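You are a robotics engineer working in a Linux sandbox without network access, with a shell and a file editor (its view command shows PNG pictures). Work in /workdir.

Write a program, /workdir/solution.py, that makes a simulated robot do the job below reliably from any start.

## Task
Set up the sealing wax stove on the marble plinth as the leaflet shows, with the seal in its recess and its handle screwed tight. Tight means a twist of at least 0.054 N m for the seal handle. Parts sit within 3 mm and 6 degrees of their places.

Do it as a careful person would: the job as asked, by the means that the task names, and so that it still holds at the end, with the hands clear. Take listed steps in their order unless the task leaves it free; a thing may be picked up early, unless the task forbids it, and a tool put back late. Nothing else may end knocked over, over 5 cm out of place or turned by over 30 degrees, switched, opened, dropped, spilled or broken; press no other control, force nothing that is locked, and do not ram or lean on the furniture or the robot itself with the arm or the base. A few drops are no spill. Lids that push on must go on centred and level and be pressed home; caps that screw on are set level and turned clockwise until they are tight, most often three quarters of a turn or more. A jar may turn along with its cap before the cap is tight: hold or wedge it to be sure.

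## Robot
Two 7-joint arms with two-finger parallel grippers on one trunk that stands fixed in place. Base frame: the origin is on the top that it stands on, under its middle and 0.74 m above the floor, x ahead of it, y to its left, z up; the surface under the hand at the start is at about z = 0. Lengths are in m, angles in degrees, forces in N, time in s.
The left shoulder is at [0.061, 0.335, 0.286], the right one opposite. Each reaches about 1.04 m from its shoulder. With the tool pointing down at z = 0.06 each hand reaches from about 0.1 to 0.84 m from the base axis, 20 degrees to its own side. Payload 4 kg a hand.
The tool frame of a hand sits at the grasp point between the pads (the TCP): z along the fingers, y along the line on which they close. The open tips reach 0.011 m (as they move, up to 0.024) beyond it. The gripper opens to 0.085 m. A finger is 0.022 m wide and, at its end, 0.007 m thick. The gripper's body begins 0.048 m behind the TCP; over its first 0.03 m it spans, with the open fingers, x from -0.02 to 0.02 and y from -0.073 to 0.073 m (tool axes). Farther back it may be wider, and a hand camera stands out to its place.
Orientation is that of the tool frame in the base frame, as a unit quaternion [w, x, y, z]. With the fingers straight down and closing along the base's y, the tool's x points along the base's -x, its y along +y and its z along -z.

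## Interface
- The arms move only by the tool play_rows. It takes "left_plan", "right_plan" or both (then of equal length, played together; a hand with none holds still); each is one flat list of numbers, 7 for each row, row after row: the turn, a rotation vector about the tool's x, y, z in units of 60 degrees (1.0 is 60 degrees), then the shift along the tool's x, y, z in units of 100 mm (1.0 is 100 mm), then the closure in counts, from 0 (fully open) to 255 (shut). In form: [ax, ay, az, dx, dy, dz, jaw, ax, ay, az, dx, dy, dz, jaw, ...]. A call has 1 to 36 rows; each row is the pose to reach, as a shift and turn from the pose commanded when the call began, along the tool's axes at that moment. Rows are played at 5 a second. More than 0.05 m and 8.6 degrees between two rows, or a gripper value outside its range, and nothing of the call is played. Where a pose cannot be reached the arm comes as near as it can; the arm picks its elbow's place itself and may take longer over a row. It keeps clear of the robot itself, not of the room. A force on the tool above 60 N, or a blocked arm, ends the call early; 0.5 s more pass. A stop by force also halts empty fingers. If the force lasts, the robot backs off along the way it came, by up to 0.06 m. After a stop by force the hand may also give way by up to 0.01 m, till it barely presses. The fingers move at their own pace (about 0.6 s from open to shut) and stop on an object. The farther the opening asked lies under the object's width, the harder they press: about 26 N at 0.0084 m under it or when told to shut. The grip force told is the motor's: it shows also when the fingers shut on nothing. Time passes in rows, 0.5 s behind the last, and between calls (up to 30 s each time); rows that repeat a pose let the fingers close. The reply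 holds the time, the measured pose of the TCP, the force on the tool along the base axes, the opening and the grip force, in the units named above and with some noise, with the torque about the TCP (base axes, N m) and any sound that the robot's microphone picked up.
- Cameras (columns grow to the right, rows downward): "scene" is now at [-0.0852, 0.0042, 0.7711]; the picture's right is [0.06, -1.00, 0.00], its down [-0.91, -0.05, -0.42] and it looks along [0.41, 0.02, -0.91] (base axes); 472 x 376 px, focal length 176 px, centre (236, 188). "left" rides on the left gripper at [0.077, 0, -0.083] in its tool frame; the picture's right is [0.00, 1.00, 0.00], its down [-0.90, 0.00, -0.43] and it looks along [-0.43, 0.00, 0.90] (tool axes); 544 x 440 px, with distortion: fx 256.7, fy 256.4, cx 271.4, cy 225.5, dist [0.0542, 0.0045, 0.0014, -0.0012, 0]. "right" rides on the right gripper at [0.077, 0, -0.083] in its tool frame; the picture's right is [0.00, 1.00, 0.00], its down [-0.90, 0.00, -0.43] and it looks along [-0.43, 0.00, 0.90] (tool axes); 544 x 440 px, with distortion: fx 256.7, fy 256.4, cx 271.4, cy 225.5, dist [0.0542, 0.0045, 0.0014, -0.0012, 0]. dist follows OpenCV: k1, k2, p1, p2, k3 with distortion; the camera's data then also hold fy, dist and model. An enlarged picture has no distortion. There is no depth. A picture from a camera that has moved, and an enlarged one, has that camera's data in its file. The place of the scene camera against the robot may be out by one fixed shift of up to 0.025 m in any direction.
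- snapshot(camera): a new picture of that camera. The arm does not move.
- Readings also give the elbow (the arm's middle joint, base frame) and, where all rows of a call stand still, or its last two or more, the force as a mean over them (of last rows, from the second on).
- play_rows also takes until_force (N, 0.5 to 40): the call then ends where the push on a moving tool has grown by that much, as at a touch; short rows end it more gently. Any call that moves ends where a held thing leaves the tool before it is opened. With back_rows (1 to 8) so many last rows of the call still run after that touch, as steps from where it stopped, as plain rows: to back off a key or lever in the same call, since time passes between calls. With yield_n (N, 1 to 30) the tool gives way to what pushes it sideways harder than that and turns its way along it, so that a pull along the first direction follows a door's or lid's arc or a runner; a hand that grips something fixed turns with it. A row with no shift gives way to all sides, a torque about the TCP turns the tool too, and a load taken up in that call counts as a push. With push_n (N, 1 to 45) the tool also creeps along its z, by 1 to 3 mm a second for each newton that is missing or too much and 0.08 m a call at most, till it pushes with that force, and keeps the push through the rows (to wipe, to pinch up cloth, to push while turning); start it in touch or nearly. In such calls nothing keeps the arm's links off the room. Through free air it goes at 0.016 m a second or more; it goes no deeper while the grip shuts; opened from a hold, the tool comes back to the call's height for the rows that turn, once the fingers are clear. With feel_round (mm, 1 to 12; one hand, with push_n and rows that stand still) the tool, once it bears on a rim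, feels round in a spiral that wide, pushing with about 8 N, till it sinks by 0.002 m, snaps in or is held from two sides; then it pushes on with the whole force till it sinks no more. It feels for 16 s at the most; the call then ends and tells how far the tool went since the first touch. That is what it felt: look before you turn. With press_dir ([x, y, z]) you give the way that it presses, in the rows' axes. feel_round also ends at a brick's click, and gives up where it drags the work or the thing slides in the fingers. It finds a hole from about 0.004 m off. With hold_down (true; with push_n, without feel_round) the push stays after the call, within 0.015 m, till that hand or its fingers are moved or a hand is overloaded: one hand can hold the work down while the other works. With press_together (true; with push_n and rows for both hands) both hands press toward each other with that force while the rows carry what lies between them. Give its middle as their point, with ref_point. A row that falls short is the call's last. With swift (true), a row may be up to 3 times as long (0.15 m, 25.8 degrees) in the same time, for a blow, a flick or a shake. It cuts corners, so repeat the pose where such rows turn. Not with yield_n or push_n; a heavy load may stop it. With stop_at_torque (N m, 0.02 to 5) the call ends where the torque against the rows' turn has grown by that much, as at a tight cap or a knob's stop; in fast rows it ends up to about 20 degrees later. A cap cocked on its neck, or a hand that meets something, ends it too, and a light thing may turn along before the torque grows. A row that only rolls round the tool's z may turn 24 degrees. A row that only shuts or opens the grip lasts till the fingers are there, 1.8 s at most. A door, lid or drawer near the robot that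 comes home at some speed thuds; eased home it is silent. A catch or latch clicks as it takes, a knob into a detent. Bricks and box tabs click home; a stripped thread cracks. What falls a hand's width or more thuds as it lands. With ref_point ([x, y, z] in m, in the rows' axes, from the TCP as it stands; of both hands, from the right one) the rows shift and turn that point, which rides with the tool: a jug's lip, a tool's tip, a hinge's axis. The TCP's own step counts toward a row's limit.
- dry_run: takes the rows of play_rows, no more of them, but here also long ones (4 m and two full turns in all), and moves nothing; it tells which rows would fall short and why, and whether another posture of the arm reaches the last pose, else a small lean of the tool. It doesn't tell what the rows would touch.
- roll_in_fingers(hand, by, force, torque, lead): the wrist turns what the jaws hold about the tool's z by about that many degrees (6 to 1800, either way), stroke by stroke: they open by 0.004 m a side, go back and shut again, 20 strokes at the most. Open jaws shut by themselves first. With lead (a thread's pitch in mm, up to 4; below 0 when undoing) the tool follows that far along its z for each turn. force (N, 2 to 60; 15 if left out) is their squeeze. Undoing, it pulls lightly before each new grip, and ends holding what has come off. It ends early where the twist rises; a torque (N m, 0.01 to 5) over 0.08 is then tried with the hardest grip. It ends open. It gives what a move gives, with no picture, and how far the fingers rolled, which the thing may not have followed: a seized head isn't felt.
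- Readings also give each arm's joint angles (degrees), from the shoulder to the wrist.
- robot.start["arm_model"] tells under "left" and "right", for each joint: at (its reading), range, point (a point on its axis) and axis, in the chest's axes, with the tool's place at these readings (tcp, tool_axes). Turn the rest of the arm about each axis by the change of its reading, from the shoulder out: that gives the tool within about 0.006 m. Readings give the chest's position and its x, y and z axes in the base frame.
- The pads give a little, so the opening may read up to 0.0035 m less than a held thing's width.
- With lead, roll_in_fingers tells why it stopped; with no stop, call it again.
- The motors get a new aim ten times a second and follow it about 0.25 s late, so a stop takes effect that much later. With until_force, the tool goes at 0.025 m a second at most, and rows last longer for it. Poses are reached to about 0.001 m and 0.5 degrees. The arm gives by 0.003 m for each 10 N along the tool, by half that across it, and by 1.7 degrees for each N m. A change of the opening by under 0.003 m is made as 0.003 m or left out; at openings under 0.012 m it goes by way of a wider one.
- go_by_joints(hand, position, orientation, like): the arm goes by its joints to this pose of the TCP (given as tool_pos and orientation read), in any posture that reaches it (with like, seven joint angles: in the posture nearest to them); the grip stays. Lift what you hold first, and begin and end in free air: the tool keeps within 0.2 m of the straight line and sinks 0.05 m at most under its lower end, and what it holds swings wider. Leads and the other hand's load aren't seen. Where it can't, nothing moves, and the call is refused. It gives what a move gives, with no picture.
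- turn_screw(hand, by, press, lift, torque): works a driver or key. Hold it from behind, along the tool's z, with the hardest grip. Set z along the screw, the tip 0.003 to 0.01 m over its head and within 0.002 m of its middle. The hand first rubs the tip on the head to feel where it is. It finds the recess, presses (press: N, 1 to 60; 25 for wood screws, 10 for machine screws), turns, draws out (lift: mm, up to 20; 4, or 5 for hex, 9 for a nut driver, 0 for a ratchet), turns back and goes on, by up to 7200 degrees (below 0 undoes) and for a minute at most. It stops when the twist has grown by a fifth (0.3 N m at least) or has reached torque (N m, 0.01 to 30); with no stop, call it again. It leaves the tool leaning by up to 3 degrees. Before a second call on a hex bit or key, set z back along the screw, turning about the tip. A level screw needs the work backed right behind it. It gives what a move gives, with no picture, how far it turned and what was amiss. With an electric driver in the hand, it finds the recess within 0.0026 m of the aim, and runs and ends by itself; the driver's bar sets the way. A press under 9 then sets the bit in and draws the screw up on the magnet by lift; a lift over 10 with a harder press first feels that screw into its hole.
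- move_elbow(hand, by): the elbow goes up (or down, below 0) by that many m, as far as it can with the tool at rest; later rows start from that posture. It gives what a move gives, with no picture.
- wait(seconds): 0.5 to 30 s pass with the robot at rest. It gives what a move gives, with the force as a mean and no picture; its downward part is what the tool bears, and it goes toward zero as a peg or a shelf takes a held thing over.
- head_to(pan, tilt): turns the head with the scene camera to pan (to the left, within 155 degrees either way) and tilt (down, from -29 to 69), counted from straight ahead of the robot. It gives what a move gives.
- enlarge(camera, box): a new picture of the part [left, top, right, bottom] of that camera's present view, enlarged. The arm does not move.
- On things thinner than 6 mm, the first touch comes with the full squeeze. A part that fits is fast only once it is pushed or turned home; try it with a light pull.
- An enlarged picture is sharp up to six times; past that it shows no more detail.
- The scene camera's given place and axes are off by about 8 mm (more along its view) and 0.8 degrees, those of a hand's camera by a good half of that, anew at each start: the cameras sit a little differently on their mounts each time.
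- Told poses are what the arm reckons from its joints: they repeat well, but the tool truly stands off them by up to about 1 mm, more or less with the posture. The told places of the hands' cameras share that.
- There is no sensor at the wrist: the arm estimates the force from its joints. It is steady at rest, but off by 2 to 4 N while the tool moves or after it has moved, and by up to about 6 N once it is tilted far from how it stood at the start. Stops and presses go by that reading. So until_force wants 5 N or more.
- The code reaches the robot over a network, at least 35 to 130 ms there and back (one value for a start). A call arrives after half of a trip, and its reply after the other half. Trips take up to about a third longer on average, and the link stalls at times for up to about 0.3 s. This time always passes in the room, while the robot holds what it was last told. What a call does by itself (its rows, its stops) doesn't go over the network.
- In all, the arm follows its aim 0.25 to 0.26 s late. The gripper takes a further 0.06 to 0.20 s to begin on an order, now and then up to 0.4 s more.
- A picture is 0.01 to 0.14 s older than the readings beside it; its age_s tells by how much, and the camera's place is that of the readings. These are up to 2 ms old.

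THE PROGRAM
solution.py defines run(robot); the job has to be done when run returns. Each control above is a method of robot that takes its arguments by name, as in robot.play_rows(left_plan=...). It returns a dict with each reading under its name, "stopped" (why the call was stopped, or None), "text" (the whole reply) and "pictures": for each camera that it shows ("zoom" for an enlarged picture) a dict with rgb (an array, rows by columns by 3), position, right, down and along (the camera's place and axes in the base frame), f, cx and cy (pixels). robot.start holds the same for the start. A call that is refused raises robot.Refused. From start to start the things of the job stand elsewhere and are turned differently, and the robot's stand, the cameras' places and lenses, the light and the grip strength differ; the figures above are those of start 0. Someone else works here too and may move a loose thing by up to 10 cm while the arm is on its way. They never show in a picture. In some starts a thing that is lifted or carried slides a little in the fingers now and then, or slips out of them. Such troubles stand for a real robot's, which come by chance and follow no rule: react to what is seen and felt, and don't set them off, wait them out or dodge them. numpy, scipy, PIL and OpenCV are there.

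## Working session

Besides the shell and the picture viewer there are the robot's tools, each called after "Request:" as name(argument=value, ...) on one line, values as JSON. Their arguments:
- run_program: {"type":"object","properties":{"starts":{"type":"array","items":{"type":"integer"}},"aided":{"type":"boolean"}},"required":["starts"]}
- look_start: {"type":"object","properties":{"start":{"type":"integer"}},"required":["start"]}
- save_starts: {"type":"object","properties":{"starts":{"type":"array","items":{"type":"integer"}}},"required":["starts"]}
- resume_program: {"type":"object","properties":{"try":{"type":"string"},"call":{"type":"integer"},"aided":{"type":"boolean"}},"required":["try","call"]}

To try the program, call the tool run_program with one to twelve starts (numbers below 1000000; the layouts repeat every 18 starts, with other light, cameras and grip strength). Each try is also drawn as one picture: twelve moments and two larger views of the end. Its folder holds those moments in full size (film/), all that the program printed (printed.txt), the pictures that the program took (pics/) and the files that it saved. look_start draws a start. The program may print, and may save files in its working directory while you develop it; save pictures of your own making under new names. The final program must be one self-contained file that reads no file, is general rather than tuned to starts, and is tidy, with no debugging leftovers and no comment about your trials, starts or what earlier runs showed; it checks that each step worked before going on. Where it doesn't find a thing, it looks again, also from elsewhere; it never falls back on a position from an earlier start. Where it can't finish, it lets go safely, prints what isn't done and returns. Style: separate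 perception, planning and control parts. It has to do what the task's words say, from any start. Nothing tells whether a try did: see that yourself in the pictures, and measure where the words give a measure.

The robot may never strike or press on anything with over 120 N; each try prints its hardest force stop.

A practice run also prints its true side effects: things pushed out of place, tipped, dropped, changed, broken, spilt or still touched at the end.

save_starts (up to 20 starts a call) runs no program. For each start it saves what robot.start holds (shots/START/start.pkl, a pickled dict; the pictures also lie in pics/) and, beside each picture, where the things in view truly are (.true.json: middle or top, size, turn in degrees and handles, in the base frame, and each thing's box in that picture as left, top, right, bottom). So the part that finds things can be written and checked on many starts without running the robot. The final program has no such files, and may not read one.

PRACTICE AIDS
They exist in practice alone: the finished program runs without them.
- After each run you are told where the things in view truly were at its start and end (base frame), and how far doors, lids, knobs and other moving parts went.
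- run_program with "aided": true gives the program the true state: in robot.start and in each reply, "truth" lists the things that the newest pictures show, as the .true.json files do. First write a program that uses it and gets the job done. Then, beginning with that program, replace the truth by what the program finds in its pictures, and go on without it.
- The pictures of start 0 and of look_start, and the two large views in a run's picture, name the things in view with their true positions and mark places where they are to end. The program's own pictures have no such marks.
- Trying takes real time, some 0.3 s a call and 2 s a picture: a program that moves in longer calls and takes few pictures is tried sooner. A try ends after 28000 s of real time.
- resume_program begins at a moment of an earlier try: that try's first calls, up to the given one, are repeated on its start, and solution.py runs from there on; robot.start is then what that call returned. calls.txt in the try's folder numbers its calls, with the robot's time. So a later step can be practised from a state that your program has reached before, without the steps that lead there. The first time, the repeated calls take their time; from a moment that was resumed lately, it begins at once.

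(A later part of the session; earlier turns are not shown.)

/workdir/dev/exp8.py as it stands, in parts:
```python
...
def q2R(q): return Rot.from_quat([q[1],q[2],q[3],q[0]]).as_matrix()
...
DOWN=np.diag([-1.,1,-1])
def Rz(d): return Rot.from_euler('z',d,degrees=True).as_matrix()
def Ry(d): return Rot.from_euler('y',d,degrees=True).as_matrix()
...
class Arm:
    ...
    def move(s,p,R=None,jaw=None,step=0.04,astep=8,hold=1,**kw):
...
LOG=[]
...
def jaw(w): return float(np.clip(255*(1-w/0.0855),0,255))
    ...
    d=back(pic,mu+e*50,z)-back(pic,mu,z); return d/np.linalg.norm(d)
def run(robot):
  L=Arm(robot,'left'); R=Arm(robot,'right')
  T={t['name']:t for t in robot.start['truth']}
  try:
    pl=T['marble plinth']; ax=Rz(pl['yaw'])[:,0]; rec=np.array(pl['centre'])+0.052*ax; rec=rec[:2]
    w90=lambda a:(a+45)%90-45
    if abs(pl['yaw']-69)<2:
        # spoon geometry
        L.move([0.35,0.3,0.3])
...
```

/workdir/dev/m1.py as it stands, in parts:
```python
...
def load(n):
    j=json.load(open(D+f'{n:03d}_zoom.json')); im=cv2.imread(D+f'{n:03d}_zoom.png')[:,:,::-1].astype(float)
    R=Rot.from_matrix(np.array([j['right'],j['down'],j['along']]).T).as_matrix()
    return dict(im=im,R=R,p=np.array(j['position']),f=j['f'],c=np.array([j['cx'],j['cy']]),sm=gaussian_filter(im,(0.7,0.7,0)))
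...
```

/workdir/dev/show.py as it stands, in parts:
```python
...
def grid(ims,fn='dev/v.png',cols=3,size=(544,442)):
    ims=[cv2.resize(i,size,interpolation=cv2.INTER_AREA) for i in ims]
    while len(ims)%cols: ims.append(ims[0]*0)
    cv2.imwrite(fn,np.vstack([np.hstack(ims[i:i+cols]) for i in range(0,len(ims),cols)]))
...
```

```bash
cd /workdir; python3 - <<'E'
import cv2,sys,json,numpy as np,pickle
sys.path.insert(0,'dev'); from show import *
ims=[cv2.imread(f'runs/006_start{s}/pics/{n}.png') for s in (15,12) for n in ('003_left','004_zoom','005_right','006_zoom')]
grid(ims,cols=4,size=(490,398))
print(json.load(open('runs/006_start15/pics/004_zoom.json')))
for s in (0,4,16):
    d=pickle.load(open(f'shots/{s}/start.pkl','rb')); print(s,{k:(np.round(v,3) if k!='rgb' and not isinstance(v,str) else '') for k,v in d['pictures']['scene'].items()})
E
grep -rh -A3 "would fall short\|every row is in reach" runs/*/printed.txt | cut -c1-600 | head -20
```

```text
{'position': [0.3009, 0.1784, 0.4397], 'right': [-0.0008, 1.0, 0.0037], 'down': [1.0, 0.0008, -0.002], 'along': [-0.002, 0.0037, -1.0], 'f': 438.5, 'cx': 270.4, 'cy': 261.3, 'age_s': 0.032}
0 {'position': array([-0.085,  0.004,  0.771]), 'right': array([ 0.055, -0.998,  0.   ]), 'down': array([-0.908, -0.05 , -0.416]), 'along': array([ 0.415,  0.023, -0.91 ]), 'f': np.float64(175.9), 'cx': np.float64(236.0), 'cy': np.float64(188.0), 'age_s': np.float64(0.045), 'rgb': ''}
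4 {'position': array([-0.079, -0.014,  0.777]), 'right': array([-0.172, -0.985,  0.   ]), 'down': array([-0.862,  0.15 , -0.484]), 'along': array([ 0.477, -0.083, -0.875]), 'f': np.float64(206.5), 'cx': np.float64(236.0), 'cy': np.float64(188.0), 'age_s': np.float64(0.019), 'rgb': ''}
16 {'position': array([-0.094, -0.022,  0.768]), 'right': array([-0.31 , -0.951,  0.   ]), 'down': array([-0.883,  0.288, -0.371]), 'along': array([ 0.352, -0.115, -0.929]), 'f': np.float64(222.6), 'cx': np.float64(236.0), 'cy': np.float64(188.0), 'age_s': np.float64(0.047), 'rgb': ''}
{'stopped': None, 'text': 'left hand would fall short: row 2, 3 (row 2: joint 6, 7 at its end (1 is at the shoulder); short by 0.002 m and 76.0 degrees; another posture of the arm reaches the last pose)', 'left hand would fall short': 'row 2, 3 (row 2: joint 6, 7 at its end (1 is at the shoulder); short by 0.002 m and 76.0 degrees; another posture of the arm reaches the last pose)', 'pictures': {}}
{'stopped': None, 'text': 'left hand would fall short: row 2 (row 2: joint 7 at its end (1 is at the shoulder); short by 0.28 m and 0.0 degrees; no clear posture reaches the last pose from here)', 'left hand would fall short': 'row 2 (row 2: joint 7 at its end (1 is at the shoulder); short by 0.28 m and 0.0 degrees; no clear posture reaches the last pose from here)', 'pictures': {}}
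{'stopped': None, 'text': 'right hand would fall short: row 2 (row 2: joint 4 at its end (1 is at the shoulder); short by 0.082 m and 0.0 degrees; no clear posture reaches the last pose from here)', 'right hand would fall short': 'row 2 (row 2: joint 4 at its end (1 is at the shoulder); short by 0.082 m and 0.0 degrees; no clear posture reaches the last pose from here)', 'pictures': {}}
{'stopped': None, 'text': 'every row is in reach', 'every row is in reach': '', 'pictures': {}}
jaw60 8.9 [0.3301, 0.1749, 0.1399] F [0.9, 0.5, 2.3] T [-0.02, 0.06, 0.02] gap 0.0654 0.0 None [('left_mean force', [0.83, 0.56, 2.26]), ('right_mean force', [1.56, 1.09, 0.12])]
jaw120 10.1 [0.33, 0.1749, 0.1399] F [1.9, -0.3, 0.2] T [0.14, 0.15, 0.01] gap 0.0452 0.0 None [('left_mean force', [1.89, -0.33, 0.26]), ('right_mean force', [1.57, 1.09, 0.1])]
jaw170 11.3 [0.3301, 0.1749, 0.1398] F [1.4, -0.6, 1.8] T [0.13, 0.07, 0.07] gap 0.0285 0.0 None [('left_mean force', [1.4, -0.64, 1.83]), ('right_mean force', [1.56, 1.1, 0.1])]
```

View /workdir/dev/v.png

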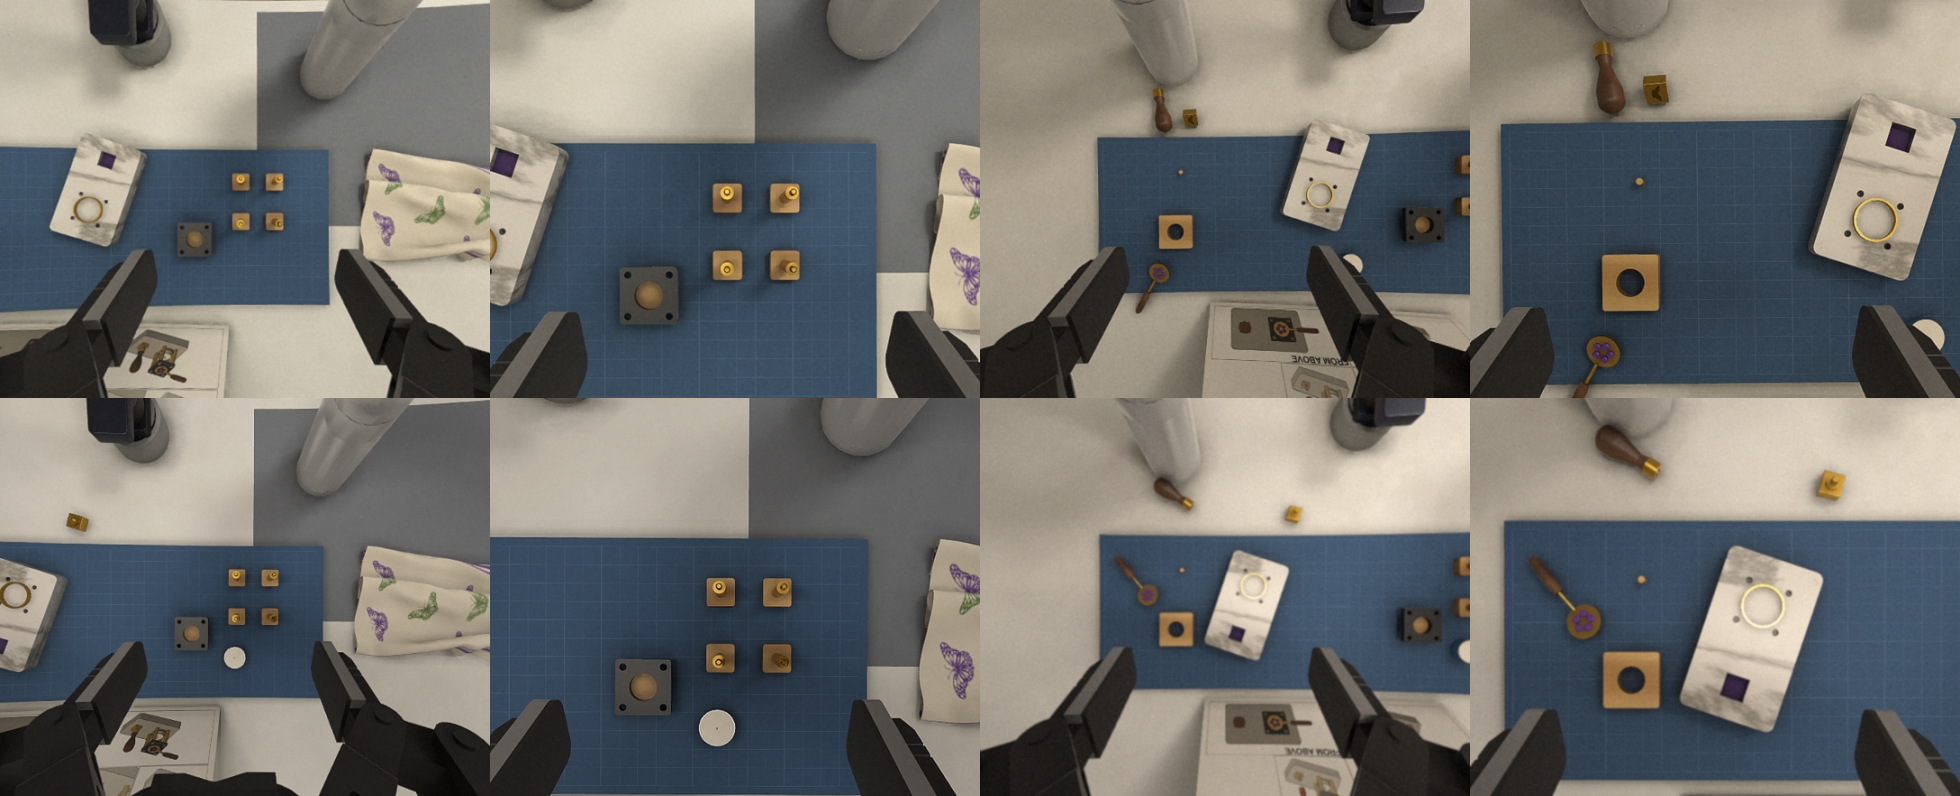

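```bash
cd /workdir; python3 - <<'E'
s=open('dev/exp8.py').read()
head=s[:s.index('def run(robot):')]
body='''
TR={}
def note(r):
    for t in r.get('truth',[]):
        if t['name']=='brass pillar': TR['pillar %d %d'%(round(t['centre'][0]*100),round(t['centre'][1]*100))]=t
        else: TR[t['name']]=t
def boxed(A,box,name,st):
    try: r=A.r.enlarge(camera=A.side,box=[float(b) for b in box])
    except A.r.Refused as e: print('refused',name,box,e); return
    note(r); LOG.append(dict(name=name,side=A.side,box=box,pic=r['pictures']['zoom'],st={k:v for k,v in st.items() if k not in('pictures','text')},truth=r.get('truth')))
def aimed(A,c,rad,name,st):
    R=q2R(st[A.side+'_orientation']); p=np.array(st[A.side+'_tool_pos'])
    q=(Ry(-25.4)@Rz(90)).T@(R.T@(np.array(c)-p)-[0.077,0,-0.083])
    if q[2]<0.03: return
    x=q[:2]/q[2]; u=257*x*(1+0.054*x@x)+[271.4,225.5]; h=np.clip(257*rad/q[2],37,200); half=np.array([h*1.23,h])
    if (u<0).any() or (u>[544,440]).any(): print('outside',name,A.side); return
    u=np.clip(u,half,[543,439]-half); boxed(A,[*(u-half),*(u+half)],name,st)
def run(robot):
  L=Arm(robot,'left'); R=Arm(robot,'right'); note(robot.start)
  try:
    L.move([0.267,0.2,0.357],DOWN); R.last=L.last; R.move([0.267,-0.24,0.357],DOWN); st=robot.wait(seconds=0.5)
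    print('settle',np.array(st['right_tool_pos'])-R.p)
    for A in (L,R):
        boxed(A,[81,0,461,305],'wide',st); boxed(A,[131,213,411,439],'fingers',st)
    pil=sorted(k for k in TR if k.startswith('pillar'))
    for n,rad in (('square seal head',0.04),('seal handle',0.06),('melting spoon',0.08),('tea light',0.04),('stove plate',0.06),('marble plinth',0.11),(pil[0],0.06)):
        if n in TR:
            for A in (L,R): aimed(A,TR[n]['centre'],rad,'far '+n,st)
    for A,names in ((L,(pil[0],'stove plate','tea light','marble plinth')),(R,('melting spoon','seal handle','square seal head','marble plinth'))):
        base=np.array([0.06,0.335 if A is L else -0.335])
        A.move(A.p,A.R,jaw=jaw(0.045),hold=0)
        for n in names:
            if n not in TR: continue
            c=np.array(TR[n]['centre']); d=c[:2]-base; r=np.linalg.norm(d); xy=base+d/r*max(r,0.22)
            for yaw in ((0,-100) if n=='marble plinth' else (0,)):
                A.move([*xy,0.14],Rz(yaw*(1 if A is L else -1))@DOWN); s2=robot.wait(seconds=0.5)
                print(n,'settle',np.round(np.array(s2[A.side+'_tool_pos'])-A.p,4),np.round(A.p-[*xy,0.14],4),A.last['stopped'])
                aimed(A,c,0.095 if n=='marble plinth' else 0.06,'near '+n,s2)
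        if A is L: L.move([0.3,0.45,0.3],DOWN)
    for p,Q in (([0.1,-0.3,0.05],DOWN),([0.3,-0.2,0.1],Rz(-170)@DOWN)):
        d=R.R.T@(np.array(p)-R.p); rv=Rot.from_matrix(R.R.T@Q).as_rotvec(degrees=True)
        t=robot.dry_run(right_plan=[*(rv/60),*(d/0.1),0]); print(t['text'])
  finally:
    pickle.dump(dict(log=LOG,truth=TR,start={k:v for k,v in robot.start.items() if k!='pictures'}),open('log.pkl','wb'))
'''
open('solution.py','w').write(head+body)
E
cp solution.py dev/exp12.py
```

```text
(no output)
```

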